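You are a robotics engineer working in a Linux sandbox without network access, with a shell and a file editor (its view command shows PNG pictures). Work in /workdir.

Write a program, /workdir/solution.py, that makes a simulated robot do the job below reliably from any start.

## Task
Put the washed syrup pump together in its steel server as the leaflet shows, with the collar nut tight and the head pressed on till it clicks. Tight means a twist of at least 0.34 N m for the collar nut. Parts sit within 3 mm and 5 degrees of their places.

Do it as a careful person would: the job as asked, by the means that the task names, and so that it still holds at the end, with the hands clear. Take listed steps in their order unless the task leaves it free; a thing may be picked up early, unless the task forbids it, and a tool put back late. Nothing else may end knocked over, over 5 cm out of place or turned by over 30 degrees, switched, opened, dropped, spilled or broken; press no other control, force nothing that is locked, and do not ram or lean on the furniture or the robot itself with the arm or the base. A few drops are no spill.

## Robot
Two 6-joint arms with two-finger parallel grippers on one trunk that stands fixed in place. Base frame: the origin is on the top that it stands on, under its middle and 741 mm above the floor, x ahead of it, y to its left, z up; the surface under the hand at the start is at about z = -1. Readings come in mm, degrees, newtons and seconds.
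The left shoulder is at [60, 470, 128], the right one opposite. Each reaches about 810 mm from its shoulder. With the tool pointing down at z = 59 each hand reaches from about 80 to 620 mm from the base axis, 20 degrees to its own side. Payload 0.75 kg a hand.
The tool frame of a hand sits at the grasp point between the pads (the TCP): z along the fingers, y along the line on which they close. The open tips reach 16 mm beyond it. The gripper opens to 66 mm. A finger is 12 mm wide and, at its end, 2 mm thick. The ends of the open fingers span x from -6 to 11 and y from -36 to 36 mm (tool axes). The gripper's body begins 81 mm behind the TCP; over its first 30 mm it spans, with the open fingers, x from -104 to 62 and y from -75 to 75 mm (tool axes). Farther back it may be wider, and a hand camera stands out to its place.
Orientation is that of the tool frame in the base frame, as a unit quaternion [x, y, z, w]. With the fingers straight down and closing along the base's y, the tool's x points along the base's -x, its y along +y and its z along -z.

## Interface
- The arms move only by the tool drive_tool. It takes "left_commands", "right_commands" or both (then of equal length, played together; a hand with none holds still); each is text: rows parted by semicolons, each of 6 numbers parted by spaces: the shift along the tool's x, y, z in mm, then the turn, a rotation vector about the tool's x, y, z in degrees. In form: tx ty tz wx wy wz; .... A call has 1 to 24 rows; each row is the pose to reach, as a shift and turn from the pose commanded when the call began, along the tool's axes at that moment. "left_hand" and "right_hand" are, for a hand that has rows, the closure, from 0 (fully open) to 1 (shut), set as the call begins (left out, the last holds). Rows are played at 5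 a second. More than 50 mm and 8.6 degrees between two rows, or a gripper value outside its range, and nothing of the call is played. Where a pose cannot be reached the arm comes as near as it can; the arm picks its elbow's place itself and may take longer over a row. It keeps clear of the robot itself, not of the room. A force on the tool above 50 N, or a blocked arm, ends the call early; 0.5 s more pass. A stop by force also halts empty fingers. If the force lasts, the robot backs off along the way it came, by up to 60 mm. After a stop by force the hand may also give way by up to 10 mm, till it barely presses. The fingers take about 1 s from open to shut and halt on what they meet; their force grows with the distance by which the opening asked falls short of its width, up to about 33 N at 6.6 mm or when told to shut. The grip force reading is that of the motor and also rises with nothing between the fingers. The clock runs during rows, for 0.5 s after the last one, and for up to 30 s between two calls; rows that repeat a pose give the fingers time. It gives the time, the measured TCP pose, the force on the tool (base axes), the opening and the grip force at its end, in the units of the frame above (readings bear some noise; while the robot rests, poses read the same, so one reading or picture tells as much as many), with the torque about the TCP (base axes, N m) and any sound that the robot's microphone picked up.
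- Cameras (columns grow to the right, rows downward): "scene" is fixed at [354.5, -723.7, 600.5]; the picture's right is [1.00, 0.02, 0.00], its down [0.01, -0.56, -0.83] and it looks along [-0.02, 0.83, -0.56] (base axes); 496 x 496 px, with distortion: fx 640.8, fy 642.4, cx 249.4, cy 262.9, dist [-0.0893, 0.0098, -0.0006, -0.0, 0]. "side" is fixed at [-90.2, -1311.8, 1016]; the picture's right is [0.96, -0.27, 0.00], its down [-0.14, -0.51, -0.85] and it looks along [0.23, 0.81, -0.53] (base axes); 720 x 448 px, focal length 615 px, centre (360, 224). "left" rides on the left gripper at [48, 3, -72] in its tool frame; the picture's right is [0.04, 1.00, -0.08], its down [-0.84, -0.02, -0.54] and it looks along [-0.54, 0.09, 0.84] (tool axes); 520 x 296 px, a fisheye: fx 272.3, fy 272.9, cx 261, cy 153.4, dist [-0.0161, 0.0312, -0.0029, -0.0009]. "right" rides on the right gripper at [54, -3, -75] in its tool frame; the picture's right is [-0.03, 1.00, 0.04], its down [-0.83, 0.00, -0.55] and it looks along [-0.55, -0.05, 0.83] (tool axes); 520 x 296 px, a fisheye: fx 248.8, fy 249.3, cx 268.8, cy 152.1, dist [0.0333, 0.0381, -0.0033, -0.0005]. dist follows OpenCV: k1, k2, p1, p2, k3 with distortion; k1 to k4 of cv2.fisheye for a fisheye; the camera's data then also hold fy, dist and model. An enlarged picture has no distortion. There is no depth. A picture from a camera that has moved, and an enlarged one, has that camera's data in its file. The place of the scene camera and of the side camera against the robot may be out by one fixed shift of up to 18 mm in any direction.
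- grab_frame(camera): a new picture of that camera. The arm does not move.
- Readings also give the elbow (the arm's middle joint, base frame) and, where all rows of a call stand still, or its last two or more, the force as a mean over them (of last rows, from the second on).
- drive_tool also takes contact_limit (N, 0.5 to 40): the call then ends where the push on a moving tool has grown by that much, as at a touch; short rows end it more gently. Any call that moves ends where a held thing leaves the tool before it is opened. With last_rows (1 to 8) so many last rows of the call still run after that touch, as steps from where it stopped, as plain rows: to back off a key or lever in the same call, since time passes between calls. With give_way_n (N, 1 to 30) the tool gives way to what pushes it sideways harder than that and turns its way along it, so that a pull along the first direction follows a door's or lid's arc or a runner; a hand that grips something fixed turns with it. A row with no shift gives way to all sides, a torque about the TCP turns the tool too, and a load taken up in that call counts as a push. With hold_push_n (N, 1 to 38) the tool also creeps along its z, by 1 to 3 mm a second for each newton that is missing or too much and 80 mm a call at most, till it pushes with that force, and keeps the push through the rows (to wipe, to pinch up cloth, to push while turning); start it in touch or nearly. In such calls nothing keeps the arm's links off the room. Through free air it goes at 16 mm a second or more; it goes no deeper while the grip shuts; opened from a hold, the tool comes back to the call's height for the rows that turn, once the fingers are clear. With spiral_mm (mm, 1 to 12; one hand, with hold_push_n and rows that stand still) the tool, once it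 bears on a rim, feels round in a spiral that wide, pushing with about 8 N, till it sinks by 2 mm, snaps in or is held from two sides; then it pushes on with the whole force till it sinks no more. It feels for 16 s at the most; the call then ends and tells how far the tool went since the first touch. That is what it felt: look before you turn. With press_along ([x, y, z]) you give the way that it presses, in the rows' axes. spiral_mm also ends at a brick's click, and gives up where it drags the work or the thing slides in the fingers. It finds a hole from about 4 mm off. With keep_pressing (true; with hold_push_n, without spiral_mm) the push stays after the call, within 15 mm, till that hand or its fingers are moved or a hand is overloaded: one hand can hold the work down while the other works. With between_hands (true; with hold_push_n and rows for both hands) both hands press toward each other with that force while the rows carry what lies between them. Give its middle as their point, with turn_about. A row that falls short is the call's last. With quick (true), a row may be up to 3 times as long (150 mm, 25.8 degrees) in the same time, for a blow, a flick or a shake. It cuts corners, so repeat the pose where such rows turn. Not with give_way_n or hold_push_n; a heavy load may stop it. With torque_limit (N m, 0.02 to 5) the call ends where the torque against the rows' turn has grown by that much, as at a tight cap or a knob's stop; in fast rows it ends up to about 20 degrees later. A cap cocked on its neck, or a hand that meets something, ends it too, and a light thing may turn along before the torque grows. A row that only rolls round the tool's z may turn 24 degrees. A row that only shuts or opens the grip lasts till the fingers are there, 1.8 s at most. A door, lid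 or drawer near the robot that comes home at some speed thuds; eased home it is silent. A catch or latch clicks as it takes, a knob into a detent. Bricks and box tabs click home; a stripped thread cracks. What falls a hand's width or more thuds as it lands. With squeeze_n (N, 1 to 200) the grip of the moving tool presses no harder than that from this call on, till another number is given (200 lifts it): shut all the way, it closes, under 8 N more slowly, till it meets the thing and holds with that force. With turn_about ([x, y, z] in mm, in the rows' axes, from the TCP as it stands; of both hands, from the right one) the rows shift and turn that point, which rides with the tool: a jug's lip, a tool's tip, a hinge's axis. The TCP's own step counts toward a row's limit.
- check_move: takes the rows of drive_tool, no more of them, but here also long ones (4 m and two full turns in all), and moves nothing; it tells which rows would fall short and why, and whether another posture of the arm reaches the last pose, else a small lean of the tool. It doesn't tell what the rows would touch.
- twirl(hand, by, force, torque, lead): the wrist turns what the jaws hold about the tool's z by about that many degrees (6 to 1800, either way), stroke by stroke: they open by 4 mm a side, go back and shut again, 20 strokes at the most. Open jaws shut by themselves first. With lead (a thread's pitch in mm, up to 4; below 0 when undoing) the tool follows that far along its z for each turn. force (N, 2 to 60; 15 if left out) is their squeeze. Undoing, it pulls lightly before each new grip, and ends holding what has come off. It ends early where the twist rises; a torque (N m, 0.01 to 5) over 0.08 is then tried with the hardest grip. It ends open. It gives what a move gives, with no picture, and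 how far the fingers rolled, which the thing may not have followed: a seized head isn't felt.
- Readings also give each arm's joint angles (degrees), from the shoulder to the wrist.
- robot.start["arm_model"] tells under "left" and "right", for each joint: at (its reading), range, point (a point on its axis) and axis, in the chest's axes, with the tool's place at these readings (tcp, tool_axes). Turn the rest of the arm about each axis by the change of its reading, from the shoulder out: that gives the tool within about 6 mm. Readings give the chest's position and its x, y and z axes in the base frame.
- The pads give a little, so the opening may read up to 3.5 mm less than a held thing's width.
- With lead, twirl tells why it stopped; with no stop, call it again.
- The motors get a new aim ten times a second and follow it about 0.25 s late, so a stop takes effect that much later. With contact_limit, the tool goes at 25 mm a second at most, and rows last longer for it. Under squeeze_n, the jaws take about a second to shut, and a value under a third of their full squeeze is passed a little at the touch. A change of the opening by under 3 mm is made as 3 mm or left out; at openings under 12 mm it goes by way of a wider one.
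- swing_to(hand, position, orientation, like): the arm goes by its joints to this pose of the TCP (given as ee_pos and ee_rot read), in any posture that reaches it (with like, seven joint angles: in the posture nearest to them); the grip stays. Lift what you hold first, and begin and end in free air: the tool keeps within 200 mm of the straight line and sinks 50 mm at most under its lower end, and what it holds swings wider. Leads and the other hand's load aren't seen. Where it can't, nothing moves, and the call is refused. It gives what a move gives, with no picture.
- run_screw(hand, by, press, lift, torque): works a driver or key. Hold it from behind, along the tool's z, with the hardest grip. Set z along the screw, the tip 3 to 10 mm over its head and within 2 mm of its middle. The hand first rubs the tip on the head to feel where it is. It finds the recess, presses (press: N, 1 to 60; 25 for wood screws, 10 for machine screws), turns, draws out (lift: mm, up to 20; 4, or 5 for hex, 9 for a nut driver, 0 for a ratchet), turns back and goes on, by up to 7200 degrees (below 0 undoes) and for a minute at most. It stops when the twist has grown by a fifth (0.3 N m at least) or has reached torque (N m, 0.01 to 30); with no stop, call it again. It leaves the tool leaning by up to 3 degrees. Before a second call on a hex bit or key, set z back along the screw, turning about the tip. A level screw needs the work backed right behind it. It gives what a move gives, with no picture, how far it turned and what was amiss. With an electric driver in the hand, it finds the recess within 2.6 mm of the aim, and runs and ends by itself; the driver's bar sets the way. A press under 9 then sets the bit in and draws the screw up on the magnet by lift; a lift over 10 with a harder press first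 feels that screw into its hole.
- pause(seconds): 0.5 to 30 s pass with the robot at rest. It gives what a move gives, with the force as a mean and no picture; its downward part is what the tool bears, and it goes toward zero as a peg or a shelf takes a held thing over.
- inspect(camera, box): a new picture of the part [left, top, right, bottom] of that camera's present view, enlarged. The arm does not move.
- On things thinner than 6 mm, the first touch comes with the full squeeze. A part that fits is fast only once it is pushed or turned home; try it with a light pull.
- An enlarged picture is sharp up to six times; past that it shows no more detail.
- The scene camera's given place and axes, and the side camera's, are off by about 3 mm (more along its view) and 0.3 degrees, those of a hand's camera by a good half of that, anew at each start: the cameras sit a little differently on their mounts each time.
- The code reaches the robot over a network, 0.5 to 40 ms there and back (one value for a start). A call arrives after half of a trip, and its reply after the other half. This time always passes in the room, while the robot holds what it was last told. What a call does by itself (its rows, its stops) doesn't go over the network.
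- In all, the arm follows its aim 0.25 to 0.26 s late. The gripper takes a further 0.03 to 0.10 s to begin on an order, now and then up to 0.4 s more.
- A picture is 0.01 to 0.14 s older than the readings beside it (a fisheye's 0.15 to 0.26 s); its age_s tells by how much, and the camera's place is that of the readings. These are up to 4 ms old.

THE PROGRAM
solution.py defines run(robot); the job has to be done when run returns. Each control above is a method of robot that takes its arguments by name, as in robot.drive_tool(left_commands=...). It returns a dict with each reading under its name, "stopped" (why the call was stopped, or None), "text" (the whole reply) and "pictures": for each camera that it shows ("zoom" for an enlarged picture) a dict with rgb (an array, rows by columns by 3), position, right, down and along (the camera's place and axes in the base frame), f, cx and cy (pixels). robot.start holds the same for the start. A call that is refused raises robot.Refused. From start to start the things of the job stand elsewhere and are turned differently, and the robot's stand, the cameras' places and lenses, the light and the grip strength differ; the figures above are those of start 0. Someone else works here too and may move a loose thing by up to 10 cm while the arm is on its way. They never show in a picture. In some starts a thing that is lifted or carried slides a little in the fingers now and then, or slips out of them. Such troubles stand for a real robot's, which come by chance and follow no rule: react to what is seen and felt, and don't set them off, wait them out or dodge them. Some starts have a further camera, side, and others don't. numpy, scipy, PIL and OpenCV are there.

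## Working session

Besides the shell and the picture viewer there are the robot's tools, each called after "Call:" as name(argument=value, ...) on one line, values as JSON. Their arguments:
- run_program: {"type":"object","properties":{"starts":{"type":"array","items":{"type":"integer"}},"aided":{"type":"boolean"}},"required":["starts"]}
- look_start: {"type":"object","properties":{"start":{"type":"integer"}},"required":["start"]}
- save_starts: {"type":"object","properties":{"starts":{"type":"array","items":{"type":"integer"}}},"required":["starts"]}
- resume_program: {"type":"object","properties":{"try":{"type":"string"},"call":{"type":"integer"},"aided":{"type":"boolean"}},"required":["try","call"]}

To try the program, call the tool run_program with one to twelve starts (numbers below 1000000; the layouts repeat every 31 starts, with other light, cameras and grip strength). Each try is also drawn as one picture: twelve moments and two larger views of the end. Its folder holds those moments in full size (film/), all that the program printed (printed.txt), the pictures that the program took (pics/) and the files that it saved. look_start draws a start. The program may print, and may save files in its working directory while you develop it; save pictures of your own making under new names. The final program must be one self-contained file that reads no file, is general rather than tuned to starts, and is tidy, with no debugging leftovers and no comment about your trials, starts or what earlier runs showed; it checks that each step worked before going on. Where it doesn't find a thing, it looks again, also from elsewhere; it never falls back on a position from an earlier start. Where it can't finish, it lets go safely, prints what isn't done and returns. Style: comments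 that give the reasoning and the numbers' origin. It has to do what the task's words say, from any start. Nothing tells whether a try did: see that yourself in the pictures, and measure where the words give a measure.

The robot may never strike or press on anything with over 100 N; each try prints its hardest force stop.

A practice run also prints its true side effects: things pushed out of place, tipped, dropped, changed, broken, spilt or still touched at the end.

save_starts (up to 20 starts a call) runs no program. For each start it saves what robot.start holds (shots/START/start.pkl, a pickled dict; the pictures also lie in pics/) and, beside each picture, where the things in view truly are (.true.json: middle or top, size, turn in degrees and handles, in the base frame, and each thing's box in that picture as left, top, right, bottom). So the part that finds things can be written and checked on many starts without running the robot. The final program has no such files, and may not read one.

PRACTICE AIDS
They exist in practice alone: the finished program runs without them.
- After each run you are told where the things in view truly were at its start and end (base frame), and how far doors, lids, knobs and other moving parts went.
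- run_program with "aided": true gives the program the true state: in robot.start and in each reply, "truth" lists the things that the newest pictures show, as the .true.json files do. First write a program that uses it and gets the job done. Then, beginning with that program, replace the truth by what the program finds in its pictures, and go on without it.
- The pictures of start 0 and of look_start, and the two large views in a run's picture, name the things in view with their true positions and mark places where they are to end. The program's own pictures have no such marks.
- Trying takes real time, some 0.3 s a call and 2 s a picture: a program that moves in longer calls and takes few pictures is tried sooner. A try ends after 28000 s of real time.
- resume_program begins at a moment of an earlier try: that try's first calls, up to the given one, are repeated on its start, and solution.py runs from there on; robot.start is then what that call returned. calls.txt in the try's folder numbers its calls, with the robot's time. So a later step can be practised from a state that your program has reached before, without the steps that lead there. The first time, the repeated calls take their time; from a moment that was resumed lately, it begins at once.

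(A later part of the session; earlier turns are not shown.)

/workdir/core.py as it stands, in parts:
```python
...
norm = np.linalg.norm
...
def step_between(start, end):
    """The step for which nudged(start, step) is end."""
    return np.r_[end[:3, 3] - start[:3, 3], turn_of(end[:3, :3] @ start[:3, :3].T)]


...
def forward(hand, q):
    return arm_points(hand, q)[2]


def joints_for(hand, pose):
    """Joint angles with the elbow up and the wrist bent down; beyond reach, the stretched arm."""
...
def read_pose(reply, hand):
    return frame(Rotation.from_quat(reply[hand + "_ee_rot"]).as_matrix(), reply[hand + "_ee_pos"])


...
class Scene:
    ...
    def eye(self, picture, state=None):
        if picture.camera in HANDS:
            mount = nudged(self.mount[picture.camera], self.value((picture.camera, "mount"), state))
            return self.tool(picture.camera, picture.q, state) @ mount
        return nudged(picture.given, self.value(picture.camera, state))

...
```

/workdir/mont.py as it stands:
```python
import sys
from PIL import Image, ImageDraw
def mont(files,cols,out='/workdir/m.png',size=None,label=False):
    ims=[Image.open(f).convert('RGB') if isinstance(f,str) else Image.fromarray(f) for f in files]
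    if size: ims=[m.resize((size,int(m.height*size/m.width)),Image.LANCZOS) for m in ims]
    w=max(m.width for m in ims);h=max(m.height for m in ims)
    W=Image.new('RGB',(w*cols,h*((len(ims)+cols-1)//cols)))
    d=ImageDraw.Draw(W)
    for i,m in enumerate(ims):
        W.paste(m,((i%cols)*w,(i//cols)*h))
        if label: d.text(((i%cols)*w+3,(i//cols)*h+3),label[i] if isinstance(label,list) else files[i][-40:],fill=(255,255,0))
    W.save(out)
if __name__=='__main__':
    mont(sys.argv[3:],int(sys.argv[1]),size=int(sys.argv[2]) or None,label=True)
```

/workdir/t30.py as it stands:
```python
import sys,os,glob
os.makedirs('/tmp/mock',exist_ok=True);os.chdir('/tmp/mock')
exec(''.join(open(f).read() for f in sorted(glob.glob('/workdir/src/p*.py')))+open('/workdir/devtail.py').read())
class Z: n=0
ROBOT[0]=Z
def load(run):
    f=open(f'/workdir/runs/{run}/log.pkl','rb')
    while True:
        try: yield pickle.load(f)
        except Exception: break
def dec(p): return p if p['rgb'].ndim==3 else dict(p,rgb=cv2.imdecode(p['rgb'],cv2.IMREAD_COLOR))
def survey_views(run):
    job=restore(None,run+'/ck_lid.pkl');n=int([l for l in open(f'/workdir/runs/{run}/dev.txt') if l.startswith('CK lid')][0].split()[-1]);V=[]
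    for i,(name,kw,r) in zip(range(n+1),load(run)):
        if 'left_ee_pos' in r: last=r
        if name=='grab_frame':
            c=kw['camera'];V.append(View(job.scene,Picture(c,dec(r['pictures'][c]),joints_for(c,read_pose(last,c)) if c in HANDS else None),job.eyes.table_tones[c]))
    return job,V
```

View /workdir/m.png

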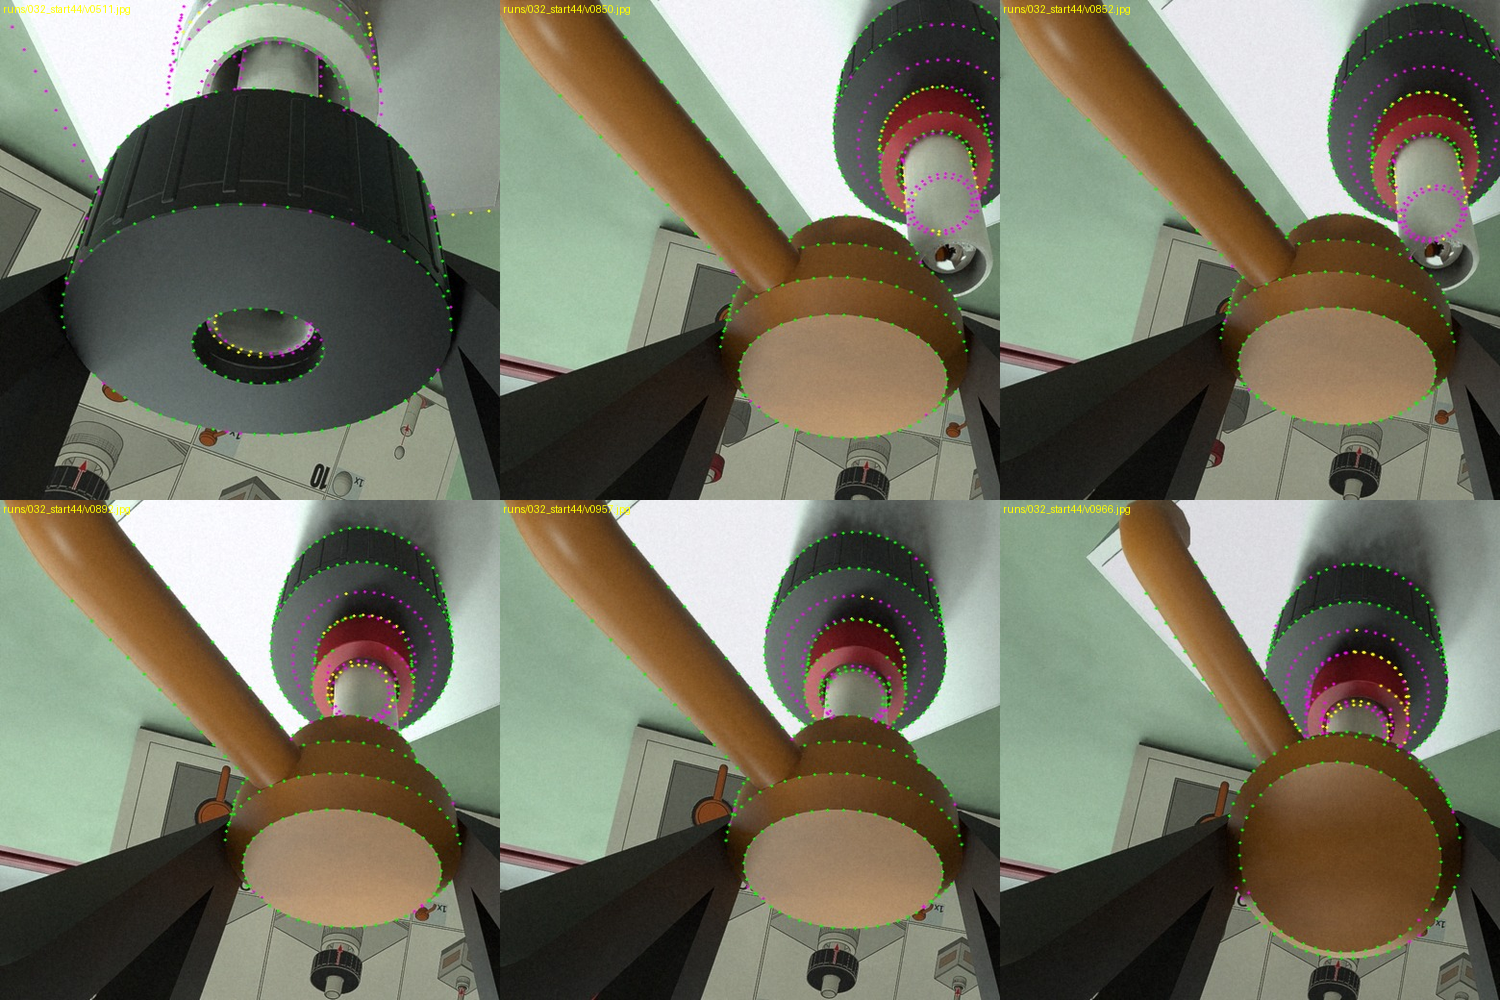

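```bash
cd /workdir && awk '/CK inletball/,0' runs/032_start32/dev.txt | cut -c1-170 | head -75
```

```text
CK inletball call 228
#228 direct inlet ball ['right', -27.0, 15] 
  #236 r inl:78/64/1.9
  #238 r inl:92/64/1.4
  #240 r inl:94/64/0.7
  #247 r inl:95/59/0.4
#247 take inlet ball right open 11.1 lean/twist [15.9 26.9] mid [ 3.69 -0.01 12.14] 
#247 fetch inlet ball  
  #251 r inl:90/60/0.2
  #252 r cyl:71/142/2.4 lid:66/65/1.5
  #253 r cyl:87/151/1.3 lid:42/60/2.4! inl:92/60/0.4
#253 check_mouth inlet ball off [11.36 -5.64 21.88] tilt 0.4 
  #256 r cyl:84/98/2.2 lid:44/52/3.1! inl:95/59/0.2
#256 check_mouth inlet ball off [ 0.97 -0.12  6.31] tilt 0.3 
  #257 r cyl:87/94/0.5 lid:75/64/1.2 inl:95/59/0.1
#257 check_mouth inlet ball off [0.44 0.07 5.57] tilt 0.3 
#257 enter inlet ball  
#259 press firm False miss [-1.36  1.11 -1.29 -0.05 -0.21  0.09] F [5.2, 9.5, 1.0] 
#262 seat inlet ball  
  #263 r cyl:61/142/0.8 lid:78/105/2.3 nut:87/47/3.2 ser:96/46/1.1
  #269 r cyl:90/128/2.8 inl:100/96/1.4
#269 check_seat inlet ball z 5.8 off [-0.2   0.52] tilt 1.3 yaw 0.3 seated True TRUE [([467.0, 64.0, -2.0], 101.0, 0, [-8.0, 5.0]), ([380.0, 27.0, 32.0], 63.0, 137, [22.0
CK spring call 269
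#269 server_shift spring [-19.    32.91   0.  ] cpu43
  #279 l cyl:94/146/3.9 lid:55/84/2.9
  #281 l cyl:86/152/1.7 lid:57/84/2.0 rin:98/51/1.6
  #283 l cyl:84/153/1.7 rin:88/121/1.1 lid:71/85/1.4
  #298 l cyl:19/154/3.1! plu:54/126/1.2 lid:29/130/4.4! rin:85/121/1.4 ser:76/42/4.6
#298 slide_server cylinder  
#298 make_room spring  cpu54
#298 direct spring ['right', 94.0, 38] 
  #307 r spr:74/218/1.1
  #309 r spr:76/224/1.4
  #311 r spr:76/224/0.8
#321 take raised Trouble('the fingers missed the spring')
#321 fetch raised Trouble('the fingers missed the spring')
TROUBLE None the fingers missed the spring
#325 direct spring ['right', 94.0, 38] 
#327 heard None stopped stopped in row 6 (right hand): the arm was blocked (hand on something outside); the commanded pose is now the 
#327 take raised Trouble('stopped in row 6 (right hand): the arm was blocked (hand on something outside); the commanded pose is now the m
#327 fetch raised Trouble('stopped in row 6 (right hand): the arm was blocked (hand on something outside); the commanded pose is now the m
TROUBLE None stopped in row 6 (right hand): the arm was blocked (hand on something outside); the commanded pose is now the measured one
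#331 direct spring ['right', 94.0, 38] 
  #337 r spr:2/204/0.1!
#337 take raised Lost('the spring is not where it was')
#337 fetch raised Lost('the spring is not where it was')
TROUBLE None the spring is not where it was
  #343 confirm right spring 1 score 0.67 err 360 share 0.17 n 224 sur 1.2 False
  #344 confirm right spring 1 score 0.67 err 445 share 0.23 n 224 sur 1.9 False
  #345 confirm right spring 1 score 0.64 err 302 share 0.18 n 189 sur 0.2 False
  #346 confirm right spring 1 score 0.62 err 327 share 0.18 n 224 sur 0.8 False
  #348 confirm scene spring 1 score 0.75 err 333 share 0.25 n 224 sur 1.4 False
  #349 confirm scene spring 1 score 0.72 err 408 share 0.17 n 224 sur 0.6 False
  #350 confirm scene spring 1 score 0.68 err 486 share 0.20 n 224 sur 1.0 False
  #351 confirm scene spring 1 score 0.67 err 391 share 0.19 n 224 sur 0.3 False
  #355 confirm right spring 1 score 0.64 err 451 share 0.23 n 224 sur 1.1 False
  #356 confirm right spring 1 score 0.64 err 421 share 0.17 n 224 sur 0.6 False
  #357 confirm right spring 1 score 0.63 err 309 share 0.15 n 224 sur 2.1 False
  #358 confirm right spring 1 score 0.62 err 452 share 0.19 n 224 sur 0.9 False
  #364 confirm scene spring 1 score 0.74 err 333 share 0.23 n 224 sur 0.8 False
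  #365 confirm scene spring 1 score 0.70 err 406 share 0.18 n 224 sur 0.9 False
  #366 confirm scene spring 1 score 0.69 err 477 share 0.19 n 224 sur 0.6 False
  #367 confirm scene spring 1 score 0.69 err 483 share 0.21 n 224 sur 0.6 False
  #374 confirm left spring 1 score 0.70 err 425 share 0.18 n 224 sur 1.2 False
  #375 confirm left spring 1 score 0.70 err 336 share 0.13 n 224 sur 1.5 False
  #376 confirm left spring 1 score 0.69 err 403 share 0.16 n 224 sur 0.2 False
  #377 confirm left spring 1 score 0.66 err 481 share 0.14 n 222 sur 0.3 False
  #381 confirm left spring 1 score 0.70 err 409 share 0.12 n 224 sur 0.6 False
  #382 confirm left spring 1 score 0.69 err 415 share 0.15 n 224 sur 1.9 False
  #383 confirm left spring 1 score 0.68 err 337 share 0.20 n 224 sur 0.6 False
  #384 confirm left spring 1 score 0.64 err 405 share 0.18 n 224 sur 0.7 False
  #388 confirm left spring 1 score 0.60 err 272 share 0.17 n 223 sur 0.8 False
  #389 confirm left spring 1 score 0.59 err 472 share 0.29 n 103 sur 3.9 False
  #393 confirm left spring 1 score 0.63 err 638 share 0.20 n 224 sur 0.7 False
  #394 confirm left spring 1 score 0.63 err 629 share 0.21 n 224 sur 0.9 False
```

```bash
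cd /workdir && awk '/CK plunger/,0' runs/032_start37/dev.txt | cut -c1-170 | head -60; grep "check_seat spring" runs/032_start37/dev.txt
```

```text
CK plunger call 360
#360 direct plunger ['right', 72.0, 15] 
  #365 r plu:86/188/1.4
  #367 r plu:87/186/1.8
  #369 r plu:91/186/1.1
  #379 r plu:91/175/1.6
#379 take plunger right open 16.8 lean/twist [ 14.7 -71.4] mid [2.89 0.05 7.56] 
#379 fetch plunger  
  #383 r plu:81/175/0.1 cyl:62/143/0.3 lid:55/98/1.9 ser:96/54/3.5
  #384 r hea:83/180/1.1 plu:69/175/0.7 cyl:40/141/0.4! lid:67/116/1.0 ser:86/69/1.5
  #385 r plu:82/175/0.4 cyl:61/141/0.4 lid:65/113/1.3 ser:96/67/1.3
#385 check_mouth plunger off [-12.38 -45.8   22.79] tilt 0.2 
  #389 r plu:91/175/0.8 lid:78/110/3.5 cyl:69/93/2.1 ser:78/46/4.0
#389 check_mouth plunger off [-0.45  0.67  2.27] tilt 0.2 
  #395 r plu:89/175/0.5 lid:78/111/2.0 cyl:78/95/1.4 ser:83/47/3.1
#395 check_mouth plunger off [0.26 0.01 3.73] tilt 0.1 
#405 press firm False miss [ 1.36  0.6   0.65  0.5  -0.75  0.26] F [0.1, 1.6, 15.2] 
  #406 r plu:91/174/0.4 cyl:82/97/3.1 lid:81/89/1.7
#406 enter plunger  
#410 press firm True miss [ 1.92  0.27 42.68  0.31 -0.37 -0.11] F [2.5, 2.4, 19.7] 
#414 seat plunger  
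  #415 r hea:83/183/1.7 plu:63/137/1.6 cyl:20/44/1.1! lid:74/42/3.7 ser:95/39/4.4
  #416 r plu:78/172/0.3 cyl:75/85/1.6 lid:90/49/1.9
#416 check_seat plunger z 93.8 off [1.48 0.47] tilt 1.2 yaw 44.2 seated False TRUE [([417.0, -204.0, 168.0], 38.0, 0, [118.0, 219.0])] 
#416 direct plunger ['right', 36.0, 15] 
  #421 r plu:77/178/1.1 cyl:75/104/0.9 lid:82/82/0.8
  #423 r plu:78/177/1.3 cyl:72/102/1.3 lid:79/86/0.7
  #425 r plu:80/176/0.9 cyl:71/101/2.1 lid:82/91/2.4
  #432 r plu:93/174/0.7 lid:84/95/1.4 cyl:36/98/1.8!
#432 take plunger right open 16.5 lean/twist [ 14.9 -71.2] mid [1.74 0.08 5.67] 
#432 fetch plunger  
#447 press firm True miss [ 1.48  0.68 41.96  0.14  0.08 -0.05] F [-0.8, -0.6, 19.5] 
#451 seat plunger  
  #452 r hea:86/183/0.6 plu:65/159/1.5 cyl:31/62/2.0! lid:59/56/3.3 ser:95/41/2.5
  #453 r plu:89/157/0.6 cyl:75/92/2.0 lid:85/55/2.2
#453 check_seat plunger z 92.8 off [1.56 1.61] tilt 0.3 yaw 44.5 seated False TRUE [([417.0, -203.0, 167.0], 38.0, 0, [117.0, 218.0])] 
#453 direct plunger ['right', 37.0, 15] 
  #458 r plu:89/188/1.3 cyl:81/124/1.6 lid:78/83/1.8
  #460 r plu:90/187/0.6 cyl:81/123/0.8 lid:81/81/1.2
  #462 r plu:91/186/1.9 cyl:82/118/0.7 lid:84/82/2.7
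  #468 r plu:87/176/0.5 cyl:79/116/0.7 lid:82/93/2.0
#468 take plunger right open 16.5 lean/twist [ 15.4 -71.2] mid [ 4.58 -0.01  5.  ] 
#468 fetch plunger  
#483 press firm True miss [ 1.34 -0.24 41.27  0.64 -0.35  0.12] F [-0.9, -1.1, 19.9] 
#487 seat plunger  
  #488 r hea:82/182/0.7 plu:64/122/1.8 ser:95/37/1.8
  #489 r plu:89/159/0.7 cyl:80/83/1.6 lid:89/44/1.4
#489 check_seat plunger z 92.6 off [0.86 1.61] tilt 0.3 yaw 44.4 seated False TRUE [([416.0, -203.0, 167.0], 38.0, 0, [116.0, 217.0])] 
#489 direct plunger ['right', 36.0, 15] 
  #494 r plu:91/185/1.4 cyl:84/116/2.2 lid:76/84/1.8
  #496 r plu:90/187/1.4 cyl:83/108/1.5 lid:76/82/1.6
  #498 r plu:90/186/1.2 cyl:82/107/1.1 lid:77/81/1.8
  #503 r plu:92/175/0.7 cyl:86/104/0.6 lid:80/93/3.4
#503 take plunger right open 16.5 lean/twist [ 14.1 -70.6] mid [ 3.79 -0.06  5.45] 
#503 fetch plunger  
#518 press firm True miss [ 0.06 -1.21 40.46  0.5  -0.01  0.09] F [-3.0, -1.3, 19.9] 
#522 seat plunger  
  #523 r hea:84/183/0.6 plu:70/175/1.5 cyl:47/79/2.1 lid:60/73/2.2 ser:98/43/2.8
  #524 r plu:85/156/0.7 cyl:83/103/1.5 lid:89/63/2.1
#524 check_seat plunger z 91.9 off [2.23 1.51] tilt 1.5 yaw 44.6 seated False TRUE [([416.0, -204.0, 166.0], 39.0, 2, [115.0, 217.0])] 
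#360 check_seat spring z 12.5 off [-0.15  1.8 ] tilt 2.8 yaw 34.7 seated True TRUE [([417.0, -203.0, 56.0], 146.0, 0, [34.0, 77.0])] 
```

```bash
cd /workdir && cat sh.py; python3 sh.py 032_start32 283 327 | cut -c1-220
```

```text
from dv import *
import sys
L=load(sys.argv[1]);a,b=int(sys.argv[2]),int(sys.argv[3])
for i in range(a,b+1):
    n,kw,r=L[i]
    if n!='drive_tool': print(i,n,kw.get('camera'));continue
    h='left' if 'left_commands' in kw else 'right'
    rows=kw[h+'_commands'].split(';')
    print(i,h[0],len(rows),'last',np.round(np.array(rows[-1].split(),float),1),{k:v for k,v in kw.items() if 'comm' not in k},'t',r['t'],r[h+'_ee_pos'],np.round(joints_for(h,read_pose(r,h)),1),'F',r[h+'_force'],'M',r[h+'_moment'],'o',r[h+'_opening'],(r['stopped'] or '')[:16],r.get('heard') or '')
283 inspect left
284 l 5 last [-0.2 -1.2 11.6  0.2 -0.2  0.4] {} t 405.6 [375.7, 22.7, 134.1] [-53.7  28.4  68.8  -3.2  67.   17. ] F [1.2, -1.8, 2.2] M [0.06, 0.08, -0.01] o 61.2  
285 l 4 last [ 0.1  0.3  4.9  0.   0.1 -0. ] {} t 406.9 [376.3, 22.0, 129.6] [-53.7  28.7  69.1  -3.2  66.4  17. ] F [0.9, -1.0, 2.6] M [0.09, 0.07, 0.04] o 61.2  
286 l 4 last [ 1.2 -0.5  6.5  0.  -0.5  0. ] {} t 408.3 [376.1, 20.6, 122.2] [-53.7  28.7  70.7  -3.5  64.2  17.4] F [0.5, -0.4, 2.4] M [0.12, 0.05, 0.0] o 61.2  
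287 l 4 last [-5.8  2.6 -7.9 -0.6 -0.6 -0.3] {} t 409.6 [377.2, 20.7, 126.2] [-53.7  28.7  69.9  -3.3  65.   17.1] F [-2.7, 5.3, -1.7] M [-0.07, -0.11, -0.01] o 61.2  
288 l 4 last [-0.2 -1.3  0.6  0.4 -0.  -0.2] {} t 410.9 [376.6, 20.8, 126.0] [-53.7  28.7  69.8  -3.5  65.2  17.1] F [-3.6, 5.6, -2.2] M [-0.04, -0.09, -0.02] o 61.2  
289 l 4 last [ 0.2 -0.   0.7  0.   0.1  0.6] {} t 412.3 [376.6, 20.8, 126.0] [-53.7  28.8  69.8  -3.4  65.2  17.5] F [-3.1, 4.0, -0.3] M [0.1, 0.0, -0.05] o 61.2  
290 l 4 last [ 0.2 -0.   0.7  0.   0.1 -0.4] {} t 413.6 [376.1, 19.6, 125.6] [-53.7  29.   69.5  -3.7  65.3  17.5] F [-4.9, 5.0, -1.2] M [-0.09, -0.07, 0.04] o 61.2  
291 l 5 last [0. 0. 0. 0. 0. 0.] {'squeeze_n': 25, 'left_hand': 1.0} t 415.8 [377.4, 19.6, 125.2] [-53.6  29.   69.5  -3.8  65.1  17.4] F [-3.3, 4.7, 0.0] M [-0.04, -0.16, -0.04] o 42.2  
292 l 4 last [  2.3   1.4 -16.2  -0.3  -1.6  -0. ] {} t 417.1 [377.1, 20.8, 125.6] [-53.5  28.6  70.3  -4.   64.6  17.8] F [6.4, -10.1, 0.6] M [0.09, -0.14, -0.01] o 42.2  
293 l 16 last [32.6 -5.6 -8.6  0.   0.2  0. ] {} t 420.8 [368.3, 53.9, 134.9] [-52.1  20.5  81.8  -4.1  59.3  19.2] F [13.3, -11.6, 4.7] M [-0.01, -0.23, -0.03] o 41.3  
294 l 2 last [-5.6  9.6 -3.4 -0.9 -1.3 -0.1] {} t 421.8 [371.6, 55.3, 135.5] [-51.7  20.4  81.9  -4.3  58.9  19.3] F [4.6, -4.0, -1.1] M [0.0, 0.02, 0.03] o 41.3  
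295 l 5 last [0. 0. 0. 0. 0. 0.] {'squeeze_n': 200, 'left_hand': 0.0} t 423.5 [370.6, 56.6, 134.8] [-51.7  20.5  81.8  -4.1  59.5  19.3] F [-0.1, 0.8, -0.9] M [-0.1, -0.06, 0.02] o 66.0  
296 l 4 last [ -7.7   1.4 -21.4  -0.5  -1.2   0.1] {} t 424.8 [369.5, 57.3, 147.8] [-51.7  19.6  80.7  -4.3  61.3  19.5] F [-0.5, 1.2, -2.6] M [-0.06, -0.05, 0.01] o 66.0  
297 l 5 last [ -8.    0.5 -25.5   0.1  -0.1   0. ] {} t 426.4 [368.6, 55.7, 174.4] [-51.9  19.   76.4  -4.   66.1  18.7] F [0.1, 0.5, -2.4] M [-0.09, -0.01, 0.02] o 66.0  
298 inspect left
299 l 24 last [ 413.5  134.3 -255.3  -24.     9.9  -80.8] {} t 433.1 [324.3, 547.2, 285.4] [ 15.6 -23.3 103.1   0.9  87.6   1.3] F [3.4, 0.5, 2.8] M [0.01, -0.08, -0.02] o 66.0  
300 l 4 last [ 29.9  36.4 -19.7  -2.2   1.1 -10.3] {} t 434.5 [281.7, 573.9, 300.2] [ 24.2 -27.7 103.4   1.1  92.6  -0.5] F [3.7, 0.7, 1.5] M [0.0, -0.12, 0.05] o 66.0  
301 l 4 last [-8.2  0.3  2.6  0.6  0.7  0.2] {} t 435.8 [284.2, 576.8, 298.8] [ 25.1 -26.8 103.    0.4  92.6   0.1] F [-2.2, -1.9, -4.3] M [0.09, -0.07, 0.03] o 66.0  
302 r 5 last [0. 0. 0. 0. 0. 0.] {'squeeze_n': 200, 'right_hand': 0.36363636363636365} t 437.7 [286.4, -572.8, 305.7] [-23.1 -27.2 102.   -1.7  92.8  -1.3] F [0.6, -0.8, 1.1] M [0.02, -0.04, 0.01] o 41.5  
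303 r 24 last [-40.4 461.8  13.  -40.  -20.3 -93.7] {} t 443.5 [497.8, -161.5, 286.0] [ 26.4  20.3  57.6  24.6  78.7 -53.2] F [-6.4, -3.6, -4.1] M [0.03, -0.13, -0.04] o 41.5  
304 r 5 last [-80.1  47.8  54.7  -9.8  -4.9 -13.5] {} t 445.0 [468.6, -55.8, 281.1] [ 35.5  35.4  34.7  30.   87.1 -56.5] F [-7.8, -5.5, -5.6] M [0.07, -0.09, -0.07] o 41.5  
305 r 10 last [ 84.4 -14.1 134.8  -0.4   0.5   0.7] {} t 447.5 [493.3, -38.3, 126.9] [ 35.5  39.8  56.7  33.6  64.9 -70.4] F [3.3, 0.6, 1.3] M [-0.11, 0.08, 0.08] o 41.5  
306 grab_frame right
307 inspect right
308 r 6 last [21.2  6.6 62.  -0.  -0.2 -0.3] {} t 450.2 [485.7, -19.2, 63.0] [ 37.5  44.2  61.2  36.3  56.4 -74.9] F [-2.5, -2.2, 0.6] M [0.02, -0.06, -0.03] o 41.5  
309 inspect right
310 r 4 last [-10.5  -5.4  16.7   1.   -0.6   0. ] {} t 452.4 [492.7, -5.0, 53.5] [ 38.3  47.7  56.6  35.5  56.  -73.2] F [-5.2, -10.0, 1.9] M [0.12, 0.11, 0.17] o 41.3  
311 inspect right
312 r 5 last [ 0.   4.1 14.9 -0.4 -0.1 -0. ] {} t 454.7 [496.2, -2.2, 46.4] [ 38.4  49.   55.5  35.4  55.4 -73. ] F [-4.5, -14.3, 3.5] M [0.3, 0.27, 0.4] o 41.2  
313 r 4 last [-0.1  7.  11.  -0.7  0.3 -0. ] {} t 456.0 [498.1, -0.6, 45.4] [ 38.5  49.2  55.3  35.4  54.7 -72.7] F [-0.4, -17.1, 8.9] M [0.43, 0.61, 0.64] o 41.0  
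314 r 4 last [ 0.1  8.9  7.2 -1.5  0.5 -0.3] {} t 457.4 [497.8, -0.5, 44.9] [ 38.5  49.4  55.   35.5  55.1 -72.6] F [3.9, -18.2, 11.8] M [0.51, 0.72, 0.55] o 40.3  
315 r 4 last [-0.   7.1  7.4 -1.1  0.4 -1.2] {} t 458.7 [497.4, -0.2, 44.5] [ 38.5  49.5  55.   35.7  55.2 -73. ] F [7.2, -17.6, 13.3] M [0.5, 0.87, 0.58] o 39.8  
316 r 4 last [-1.1  5.  11.6 -0.   0.1 -0.3] {} t 460.0 [498.9, 1.9, 42.8] [ 38.5  50.1  54.4  36.   54.9 -73.1] F [4.6, -20.0, 17.4] M [0.49, 0.85, 0.71] o 40.4  
317 r 4 last [ 1.8 10.2  8.6 -1.9  0.7 -0.5] {} t 461.4 [498.8, 2.0, 42.6] [ 38.5  50.2  54.3  36.   55.  -73.4] F [10.6, -17.3, 19.7] M [0.41, 1.06, 0.71] o 40.0  
318 r 4 last [-0.4  7.4  8.  -1.1  0.4 -0.3] {} t 462.7 [498.1, 1.8, 42.1] [ 38.5  50.3  53.9  35.9  55.6 -72.9] F [10.2, -21.8, 20.9] M [0.59, 1.03, 0.68] o 39.6  
319 r 4 last [-0.7  7.1  8.3 -0.7  0.7  0.8] {} t 464.0 [490.2, -2.5, 7.6] [ 38.9  52.9  54.6  34.6  55.7 -71.8] F [6.0, -18.5, 10.5] M [0.2, 0.15, 0.14] o 40.0  
320 r 4 last [-27.6  -2.9 -18.4  -0.3  -1.7  -3.7] {} t 465.4 [439.1, 44.2, 14.5] [ 44.8  54.6  50.   34.5  59.7 -72.9] F [-3.4, -10.3, -2.4] M [0.15, -0.11, 0.01] o 41.0  
321 r 5 last [0. 0. 0. 0. 0. 0.] {'squeeze_n': 12, 'right_hand': 1.0} t 468.5 [433.8, 48.3, 15.9] [ 45.3  54.5  50.   34.9  59.8 -72.6] F [-2.7, -6.5, 0.0] M [0.06, 0.07, 0.11] o 18.9  
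322 r 3 last [-20.6  38.4  32.8  -3.7   0.6  -2.7] {} t 470.1 [434.0, 48.4, 15.2] [ 45.3  54.6  49.8  34.8  59.8 -72.7] F [8.8, -16.4, 10.8] M [0.28, 0.67, 0.55] o 18.7  
323 r 4 last [0. 0. 0. 0. 0. 0.] {} t 471.5 [434.0, 48.4, 15.2] [ 45.3  54.6  49.8  34.8  59.8 -72.7] F [9.1, -15.5, 9.5] M [0.3, 0.66, 0.48] o 18.7  
324 r 5 last [0. 0. 0. 0. 0. 0.] {'squeeze_n': 200, 'right_hand': 0.44393939393939386} t 473.4 [415.3, 62.4, 15.0] [ 47.5  54.7  49.8  34.7  59.6 -72.5] F [6.5, -10.9, 5.5] M [0.14, 0.47, 0.34] o 35.5  
325 r 6 last [-56.7  14.4 -41.9  -0.1  -0.8  -2.6] {} t 475.1 [381.3, 79.5, 31.8] [ 51.   54.7  45.7  32.1  65.2 -68.6] F [5.6, -5.6, -7.3] M [0.33, 0.0, 0.11] o 36.1  
326 r 5 last [0. 0. 0. 0. 0. 0.] {'squeeze_n': 200, 'right_hand': 0.36363636363636365} t 479.0 [382.4, 79.3, 32.2] [ 50.9  54.7  45.6  32.1  65.2 -68.5] F [6.7, -3.0, -7.7] M [0.26, -0.01, 0.2] o 41.3  
327 r 8 last [ -71.3   40.3 -100.    -4.6    2.6    0.2] {} t 480.9 [344.5, 79.2, 50.0] [ 53.6  54.2  42.1  30.1  74.6 -61.8] F [2.8, 4.0, 0.1] M [-0.06, 0.04, 0.04] o 42.1 stopped in row 6 
```

View /workdir/runs/032_start32/film.png

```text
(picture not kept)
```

```bash
cd /workdir && R=runs/032_start32; python3 mont.py 3 500 $R/v0283.jpg $R/v0298.jpg $R/v0309.jpg $R/v0311.jpg $(ls $R/pics/* | grep -v json | grep "306\|right.png" | head -0); cat > tt.py <<'E'
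import sys,pickle
f=open(f'/workdir/runs/{sys.argv[1]}/log.pkl','rb');a,b=int(sys.argv[2]),int(sys.argv[3]);last=None
for i in range(b+1):
    try: n,kw,r=pickle.load(f)
    except Exception: break
    if i>=a:
        t=[(x['name'].split()[-1],x['centre'],x['yaw'],x['tilt']) for x in r.get('truth',[]) if any(k in x['name'] for k in sys.argv[4:])]
        if t!=last and t: print(i,n,t)
        last=t
E
python3 tt.py 032_start32 279 340 "syrup" cylinder spring
```

```text
279 inspect [('server', [380.0, 28.0, 40.0], -94.0, 0), ('cylinder', [380.0, 27.0, 70.0], 146.0, 0), ('spring', [485.0, 14.0, 13.0], -146.0, 0)]
292 drive_tool [('server', [380.0, 28.0, 40.0], -94.0, 0), ('cylinder', [379.0, 28.0, 70.0], 146.0, 0), ('spring', [485.0, 14.0, 13.0], -146.0, 0)]
293 drive_tool [('server', [380.0, 48.0, 51.0], -84.0, 9), ('cylinder', [376.0, 53.0, 80.0], 157.0, 9), ('spring', [485.0, 14.0, 13.0], -146.0, 0)]
294 drive_tool [('server', [382.0, 49.0, 49.0], -83.0, 8), ('cylinder', [380.0, 54.0, 80.0], 157.0, 9), ('spring', [485.0, 14.0, 13.0], -146.0, 0)]
295 drive_tool [('server', [386.0, 42.0, 40.0], -83.0, 0), ('cylinder', [386.0, 42.0, 70.0], 176.0, 0), ('spring', [485.0, 14.0, 13.0], -146.0, 0)]
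310 drive_tool [('server', [386.0, 43.0, 40.0], -83.0, 0), ('cylinder', [386.0, 43.0, 70.0], 176.0, 0), ('spring', [485.0, 14.0, 13.0], -146.0, 0)]
312 drive_tool [('server', [386.0, 43.0, 40.0], -82.0, 0), ('cylinder', [386.0, 43.0, 70.0], 176.0, 0), ('spring', [485.0, 14.0, 13.0], -146.0, 0)]
313 drive_tool [('server', [387.0, 43.0, 40.0], -82.0, 0), ('cylinder', [386.0, 43.0, 70.0], 177.0, 0), ('spring', [485.0, 15.0, 13.0], -146.0, 0)]
315 drive_tool [('server', [387.0, 43.0, 40.0], -82.0, 0), ('cylinder', [386.0, 43.0, 70.0], 177.0, 0), ('spring', [485.0, 16.0, 13.0], -146.0, 0)]
316 drive_tool [('server', [387.0, 44.0, 40.0], -81.0, 0), ('cylinder', [386.0, 44.0, 70.0], 178.0, 0), ('spring', [487.0, 19.0, 13.0], -145.0, 0)]
319 drive_tool [('server', [386.0, 46.0, 40.0], -81.0, 0), ('cylinder', [385.0, 45.0, 70.0], 178.0, 0), ('spring', [487.0, 20.0, 13.0], -146.0, 0)]
320 drive_tool [('server', [334.0, 85.0, 40.0], -78.0, 0), ('cylinder', [333.0, 85.0, 70.0], -179.0, 0), ('spring', [451.0, 32.0, 13.0], -80.0, 0)]
321 drive_tool [('server', [334.0, 85.0, 40.0], -77.0, 0), ('cylinder', [333.0, 85.0, 70.0], -179.0, 0), ('spring', [437.0, 31.0, 13.0], -67.0, 0)]
324 drive_tool [('server', [311.0, 100.0, 40.0], -81.0, 0), ('cylinder', [310.0, 100.0, 70.0], 178.0, 0), ('spring', [434.0, 31.0, 13.0], -64.0, 0)]
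325 drive_tool [('server', [281.0, 118.0, 41.0], -83.0, 1), ('cylinder', [280.0, 119.0, 71.0], 176.0, 1), ('spring', [433.0, 32.0, 13.0], -60.0, 0)]
326 drive_tool [('server', [280.0, 118.0, 41.0], -84.0, 1), ('cylinder', [279.0, 119.0, 71.0], 175.0, 1), ('spring', [433.0, 32.0, 13.0], -60.0, 0)]
327 drive_tool [('server', [254.0, 125.0, 40.0], -94.0, 0), ('cylinder', [253.0, 126.0, 70.0], 165.0, 0), ('spring', [433.0, 32.0, 13.0], -60.0, 0)]
330 drive_tool [('server', [254.0, 124.0, 40.0], -95.0, 0), ('cylinder', [253.0, 125.0, 70.0], 164.0, 0), ('spring', [433.0, 32.0, 13.0], -60.0, 0)]
```

View /workdir/m.png

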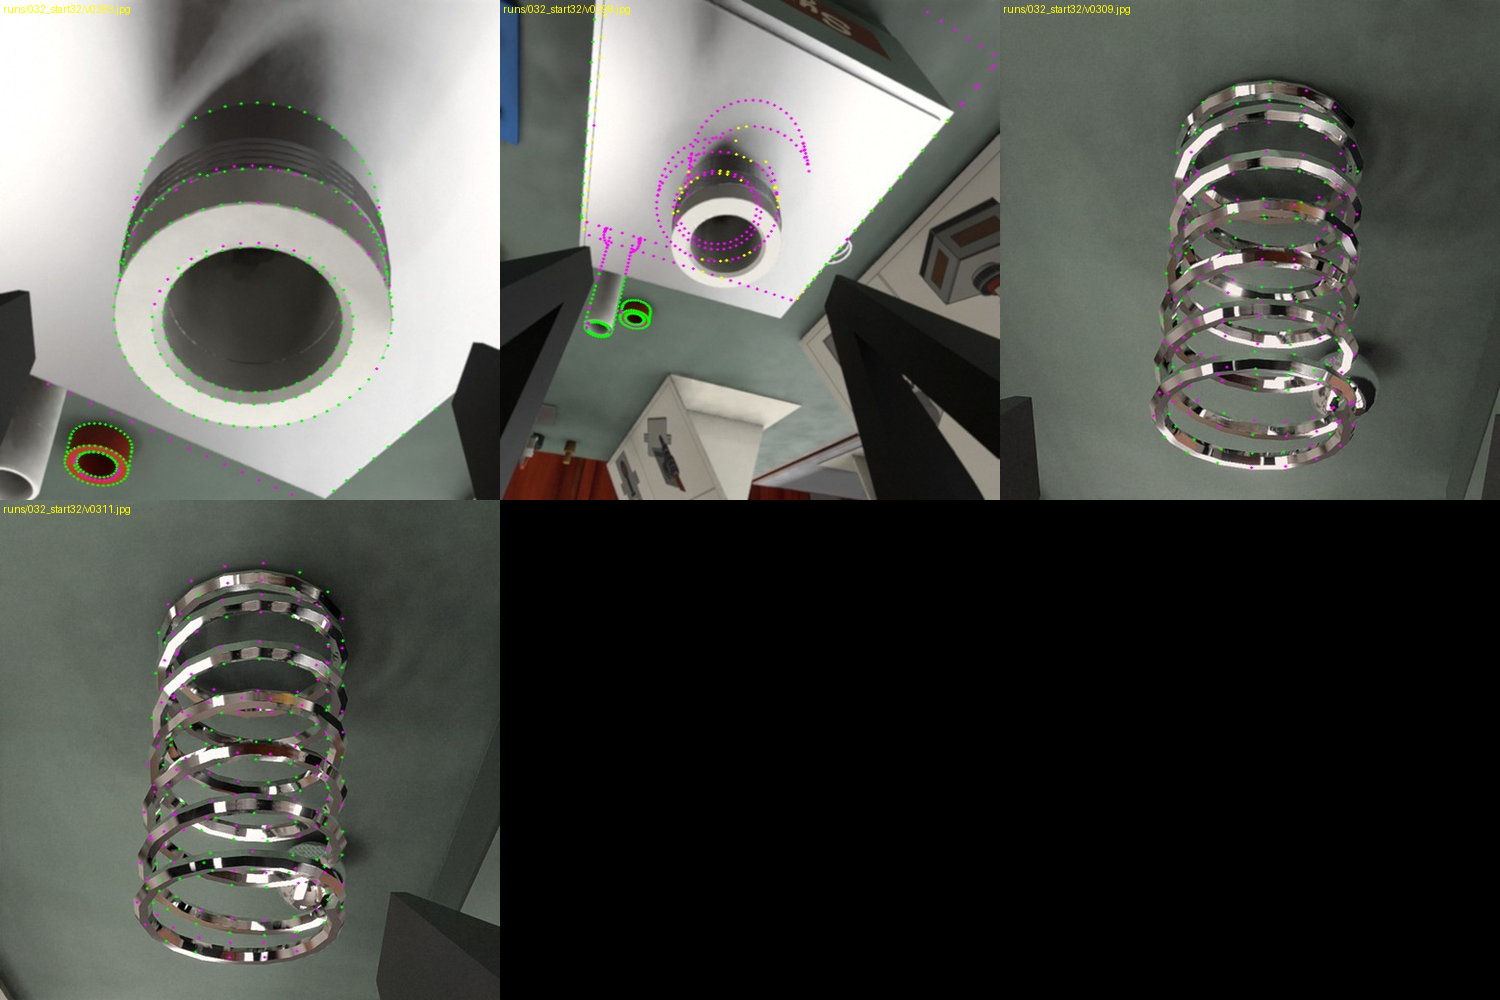

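```bash
cd /workdir && sed -n '/CK nut/,/CK ring/p' runs/032_start50/dev.txt | grep -v "^  #" | cut -c1-130 | head -90; python3 tt.py 032_start50 420 900 "syrup" | head -30
```

```text
CK nut call 366
#366 direct nut ['right', 50.0, 10] 
#383 take nut right open 51.1 lean/twist [  9.7 -49.7] mid [ 3.44 -0.04  8.11] 
#383 fetch nut  
#389 check_mouth nut off [ -7.7  -43.67  38.41] tilt 0.3 
#391 check_mouth nut off [ 0.81  0.63 29.56] tilt 0.3 
#393 check_mouth nut off [-0.12  0.    2.6 ] tilt 0.4 
#394 check_mouth nut off [-0.13  0.03  2.64] tilt 0.4 
#395 press firm False miss [-0.05 -0.7  -0.5  -0.13 -0.12 -0.14] F [6.9, 8.0, 2.0] 
#396 enter nut  
#421 press firm False miss [-0.19 -0.25  0.67  0.15 -0.15 -0.01] F [1.0, 1.0, 1.3] 
#422 stroke right [0, 140.0, -40.0] 
#431 regrip_nut z 25.9 off [ 1.02 -0.21] tilt 0.4 yaw -17.1 server 17.1 open 51.0 
#447 regrip_nut z 25.4 off [ 0.96 -0.23] tilt 0.2 yaw -17.1 server 17.1 open 50.6 
#457 regrip_nut z 24.3 off [ 0.97 -0.21] tilt 0.3 yaw -17.1 server 17.1 open 50.2 
#468 regrip_nut z 23.3 off [ 1.  -0.2] tilt 0.4 yaw -17.1 server 17.1 open 50.2 
#484 regrip_nut z 22.7 off [ 1.01 -0.18] tilt 0.5 yaw -17.1 server 17.1 open 50.3 
#500 regrip_nut z 21.8 off [ 1.02 -0.17] tilt 0.5 yaw -17.1 server 17.1 open 50.3 
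#516 regrip_nut z 20.8 off [ 1.02 -0.18] tilt 0.6 yaw -17.1 server 17.2 open 50.6 
#517 heard None stopped stopped in row 15 (right hand): the torque grew by the amount asked; the commanded pose is now the measure
#522 regrip_nut z 20.3 off [ 1.02 -0.16] tilt 0.5 yaw -17.1 server 17.2 open 51.9 
#525 press firm True miss [ 0.1   0.2   4.01  0.09  0.07 -0.16] F [3.2, 4.6, 11.8] 
#550 twist_home M [-0.37, -0.04, -0.1] 
#550 twist_home False 
#557 regrip_nut z 19.9 off [ 1.04 -0.15] tilt 0.6 yaw -17.1 server 17.1 open 52.0 
#558 heard None stopped stopped in row 4 (right hand): the torque grew by the amount asked; the commanded pose is now the measured
#565 regrip_nut z 20.0 off [ 1.07 -0.1 ] tilt 0.3 yaw -17.1 server 17.6 open 52.0 
#567 press firm True miss [ 0.1   0.22  3.9   0.13 -0.18 -0.02] F [3.3, 1.7, 12.9] 
#592 twist_home M [0.21, -0.15, 0.1] 
#592 twist_home False 
#598 regrip_nut z 20.0 off [ 1.08 -0.09] tilt 0.3 yaw -17.1 server 18.3 open 50.6 
#599 heard None stopped stopped in row 3 (right hand): the torque grew by the amount asked; the commanded pose is now the measured
#611 regrip_nut z 20.0 off [ 1.1  -0.09] tilt 0.3 yaw -17.1 server 18.4 open 51.5 
#615 press firm True miss [-0.02 -0.02  3.93  0.36 -0.3  -0.07] F [2.4, 2.2, 10.3] 
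#640 twist_home M [0.19, 0.38, 0.05] 
#640 twist_home False 
#652 regrip_nut z 19.9 off [ 1.11 -0.08] tilt 0.3 yaw -17.1 server 18.5 open 51.6 
#653 heard None stopped stopped in row 3 (right hand): the torque grew by the amount asked; the commanded pose is now the measured
#658 regrip_nut z 19.7 off [ 1.14 -0.07] tilt 0.3 yaw -17.1 server 18.5 open 50.4 
#660 press firm True miss [ 1.48  1.37  4.56  0.68 -0.35 -0.06] F [3.6, 5.1, 9.3] 
#685 twist_home M [-0.01, -0.09, 0.04] 
#685 twist_home False 
#691 regrip_nut z 19.6 off [ 1.14 -0.06] tilt 0.3 yaw -17.1 server 19.2 open 52.0 
#692 heard None stopped stopped in row 4 (right hand): the torque grew by the amount asked; the commanded pose is now the measured
#697 regrip_nut z 29.7 off [ 1.12 -0.03] tilt 1.2 yaw -17.1 server 19.2 open 52.0 
#709 regrip_nut z 19.9 off [ 1.06 -0.  ] tilt 1.1 yaw -17.1 server 19.0 open 51.1 
#710 heard None stopped stopped in row 3 (right hand): the torque grew by the amount asked; the commanded pose is now the measured
#716 regrip_nut z 20.0 off [1.05 0.02] tilt 0.7 yaw -17.1 server 18.7 open 51.4 
#720 press firm True miss [ 0.99  0.72  2.72  0.23 -0.12  0.14] F [2.0, 1.4, 8.9] 
#745 twist_home M [0.08, -0.13, 0.04] 
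#745 twist_home False 
#750 seat nut  
#752 check_seat nut z 19.9 off [0.28 0.55] tilt 0.4 yaw -16.9 seated False TRUE [([423.0, -33.0, 110.0], -64.0, 0, [99.0, 121.0])]
#752 direct nut ['right', 50.0, 15] 
#766 take nut right open 51.7 lean/twist [ 14.5 -61.6] mid [4.25 0.04 8.36] 
#766 fetch nut  
#766 press firm False miss [-0.83 -0.46 -7.09  0.36 -0.01  0.  ] F [-1.7, -1.6, 0.3] 
#767 stroke right [5, 125.0, -25.0] 
#774 regrip_nut z 20.1 off [0.95 1.09] tilt 0.4 yaw -16.9 server 5.6 open 51.5 
#775 heard None stopped stopped in row 3 (right hand): the torque grew by the amount asked; the commanded pose is now the measured
#787 regrip_nut z 19.8 off [0.92 1.09] tilt 0.3 yaw -16.9 server 5.7 open 51.0 
#802 press firm True miss [ 0.19 -0.1   4.2   0.26 -0.37 -0.04] F [3.8, 2.6, 16.9] 
#827 twist_home M [-0.43, 0.12, -0.02] 
#827 twist_home False 
#839 regrip_nut z 19.7 off [0.92 1.11] tilt 0.3 yaw -16.9 server 5.4 open 50.7 
#853 regrip_nut z 19.9 off [0.89 1.08] tilt 0.3 yaw -16.9 server 5.4 open 50.4 
#854 heard None stopped stopped in row 3 (right hand): the torque grew by the amount asked; the commanded pose is now the measured
#863 regrip_nut z 19.7 off [0.9  1.08] tilt 0.2 yaw -16.9 server 5.4 open 51.7 
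#878 press firm True miss [ 0.42 -0.49  3.64  0.39 -0.17  0.29] F [0.4, -2.1, 12.1] 
#891 twist_home M [-0.09, 0.42, 0.05] 
#891 twist_home True 
#896 seat nut  
#898 check_seat nut z 19.2 off [-0.07  0.93] tilt 0.2 yaw -17.2 seated True TRUE [([419.0, -30.0, 110.0], 97.0, 0, [99.0, 121.0])]
CK ring call 898
420 drive_tool [('server', [419.0, -44.0, 40.0], -73.0, 0)]
448 drive_tool [('server', [419.0, -44.0, 40.0], -74.0, 0)]
517 drive_tool [('server', [419.0, -44.0, 40.0], -76.0, 0)]
527 drive_tool [('server', [419.0, -43.0, 40.0], -76.0, 0)]
528 drive_tool [('server', [419.0, -43.0, 40.0], -77.0, 0)]
529 drive_tool [('server', [419.0, -43.0, 40.0], -79.0, 0)]
531 drive_tool [('server', [419.0, -42.0, 40.0], -81.0, 0)]
533 drive_tool [('server', [419.0, -42.0, 40.0], -83.0, 0)]
534 drive_tool [('server', [419.0, -42.0, 40.0], -84.0, 0)]
535 drive_tool [('server', [419.0, -42.0, 40.0], -85.0, 0)]
536 drive_tool [('server', [419.0, -42.0, 40.0], -86.0, 0)]
537 drive_tool [('server', [419.0, -42.0, 40.0], -88.0, 0)]
538 drive_tool [('server', [420.0, -42.0, 40.0], -88.0, 0)]
539 drive_tool [('server', [420.0, -42.0, 40.0], -90.0, 0)]
540 drive_tool [('server', [420.0, -42.0, 40.0], -91.0, 0)]
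542 drive_tool [('server', [420.0, -42.0, 40.0], -92.0, 0)]
545 drive_tool [('server', [420.0, -42.0, 40.0], -93.0, 0)]
546 drive_tool [('server', [420.0, -42.0, 40.0], -94.0, 0)]
547 drive_tool [('server', [420.0, -42.0, 40.0], -96.0, 0)]
548 drive_tool [('server', [420.0, -42.0, 40.0], -97.0, 0)]
549 drive_tool [('server', [420.0, -42.0, 40.0], -98.0, 0)]
558 drive_tool [('server', [420.0, -41.0, 40.0], -110.0, 0)]
568 drive_tool [('server', [420.0, -40.0, 40.0], -110.0, 0)]
569 drive_tool [('server', [421.0, -40.0, 40.0], -111.0, 0)]
570 drive_tool [('server', [421.0, -40.0, 40.0], -112.0, 0)]
571 drive_tool [('server', [421.0, -40.0, 40.0], -113.0, 0)]
572 drive_tool [('server', [421.0, -40.0, 40.0], -114.0, 0)]
573 drive_tool [('server', [421.0, -39.0, 40.0], -116.0, 0)]
574 drive_tool [('server', [421.0, -39.0, 40.0], -117.0, 0)]
575 drive_tool [('server', [421.0, -39.0, 40.0], -118.0, 0)]Exception ignored on flushing sys.stdout:
BrokenPipeError: [Errno 32] Broken pipe
```

```bash
cd /workdir && cat > t32.py <<'E'
exec(open('/workdir/t30.py').read())
# joint torques from the readings, for moves that are directly followed by a picture (free air mostly)
def tau(h,r):
    q=joints_for(h,read_pose(r,h));p=forward(h,q)
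    J=np.array([step_between(p,forward(h,q+0.01*e)) for e in np.eye(6)])/0.01
    return J[:,:3]/1000*57.3@r[h+'_force']+J[:,3:]@r[h+'_moment']
for run in ['030_start31','031_start34','032_start38','032_start44','032_start50','032_start47','032_start33','032_start35','032_start37','032_start32']:
    T=[];prev=None;W=[]
    for i,(n,kw,r) in enumerate(load(run)):
        if n in('inspect','grab_frame') and prev: T.append(prev[0]);W.append(prev[1])
        prev=None
        if n=='drive_tool' and 'refused' not in r:
            h='left' if 'left_commands' in kw else 'right';prev=tau(h,r),(norm(r[h+'_force']),norm(r[h+'_moment']))
            if run=='032_start32' and 309<i<315: print('   contact',i,prev[0])
    T=abs(np.array(T));print(run,len(T),'p50',np.percentile(T,50,axis=0),'p95',np.percentile(T,95,axis=0),'max',T.max(0),np.percentile(W,95,axis=0),np.max(W,axis=0))
E
python3 t32.py
```

```text
030_start31 120 p50 [0.14 0.65 0.87 0.07 0.25 0.01] p95 [0.46 1.68 2.13 0.19 1.37 0.04] max [0.81 2.67 3.7  0.32 1.91 0.16] [8.12 0.18] [9.4  0.59]
031_start34 108 p50 [0.17 0.73 1.22 0.06 0.77 0.02] p95 [0.68 1.87 2.52 0.21 2.03 0.05] max [0.97 6.98 5.28 0.34 2.16 0.07] [11.14  0.17] [14.39  0.34]
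032_start38 114 p50 [0.21 0.84 1.44 0.08 0.88 0.02] p95 [0.57 1.97 2.8  0.21 2.36 0.05] max [1.68 5.03 4.32 0.57 2.54 0.09] [12.6   0.19] [13.82  0.44]
032_start44 140 p50 [0.2  1.02 1.44 0.08 0.81 0.02] p95 [0.77 2.26 2.77 0.28 2.35 0.04] max [ 1.26 24.65 12.09  2.1   2.55  0.09] [12.83  0.18] [43.56  0.37]
032_start50 127 p50 [0.17 0.84 1.31 0.07 0.88 0.02] p95 [0.59 1.86 2.54 0.19 2.24 0.05] max [0.73 3.07 2.7  0.27 2.45 0.07] [12.03  0.19] [13.24  0.2 ]
032_start47 104 p50 [0.2  0.76 1.21 0.07 0.8  0.01] p95 [0.57 1.76 2.47 0.2  2.13 0.04] max [0.79 2.7  2.6  0.34 2.34 0.08] [11.41  0.17] [12.68  0.23]
032_start33 151 p50 [0.2  0.56 1.02 0.08 0.39 0.02] p95 [0.48 1.43 2.19 0.22 1.44 0.04] max [0.7  2.9  2.59 0.37 1.88 0.07] [8.35 0.16] [11.58  0.22]
032_start35 151 p50 [0.14 0.67 1.02 0.07 0.26 0.01] p95 [0.51 1.92 2.17 0.22 1.39 0.04] max [0.83 3.79 3.26 0.4  1.92 0.07] [7.88 0.18] [10.34  0.29]
032_start37 105 p50 [0.16 0.64 1.06 0.07 0.35 0.01] p95 [0.46 1.59 2.29 0.21 1.52 0.04] max [0.67 6.85 5.7  0.28 2.24 0.05] [8.69 0.2 ] [15.28  0.26]
   contact 310 [-1.74 -0.41  1.71 -0.57  1.62 -0.07]
   contact 312 [-3.73 -1.18  1.64 -0.81  1.85 -0.15]
   contact 313 [-6.66 -4.54 -0.52 -0.66  1.3  -0.13]
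   contact 314 [-9.25 -6.56 -2.17 -0.65  0.45  0.01]
032_start32 72 p50 [0.17 0.63 1.25 0.07 0.56 0.02] p95 [1.1  1.57 2.48 0.26 2.   0.05] max [1.74 3.5  3.01 0.57 2.36 0.17] [10.9   0.17] [12.64  0.34]
```

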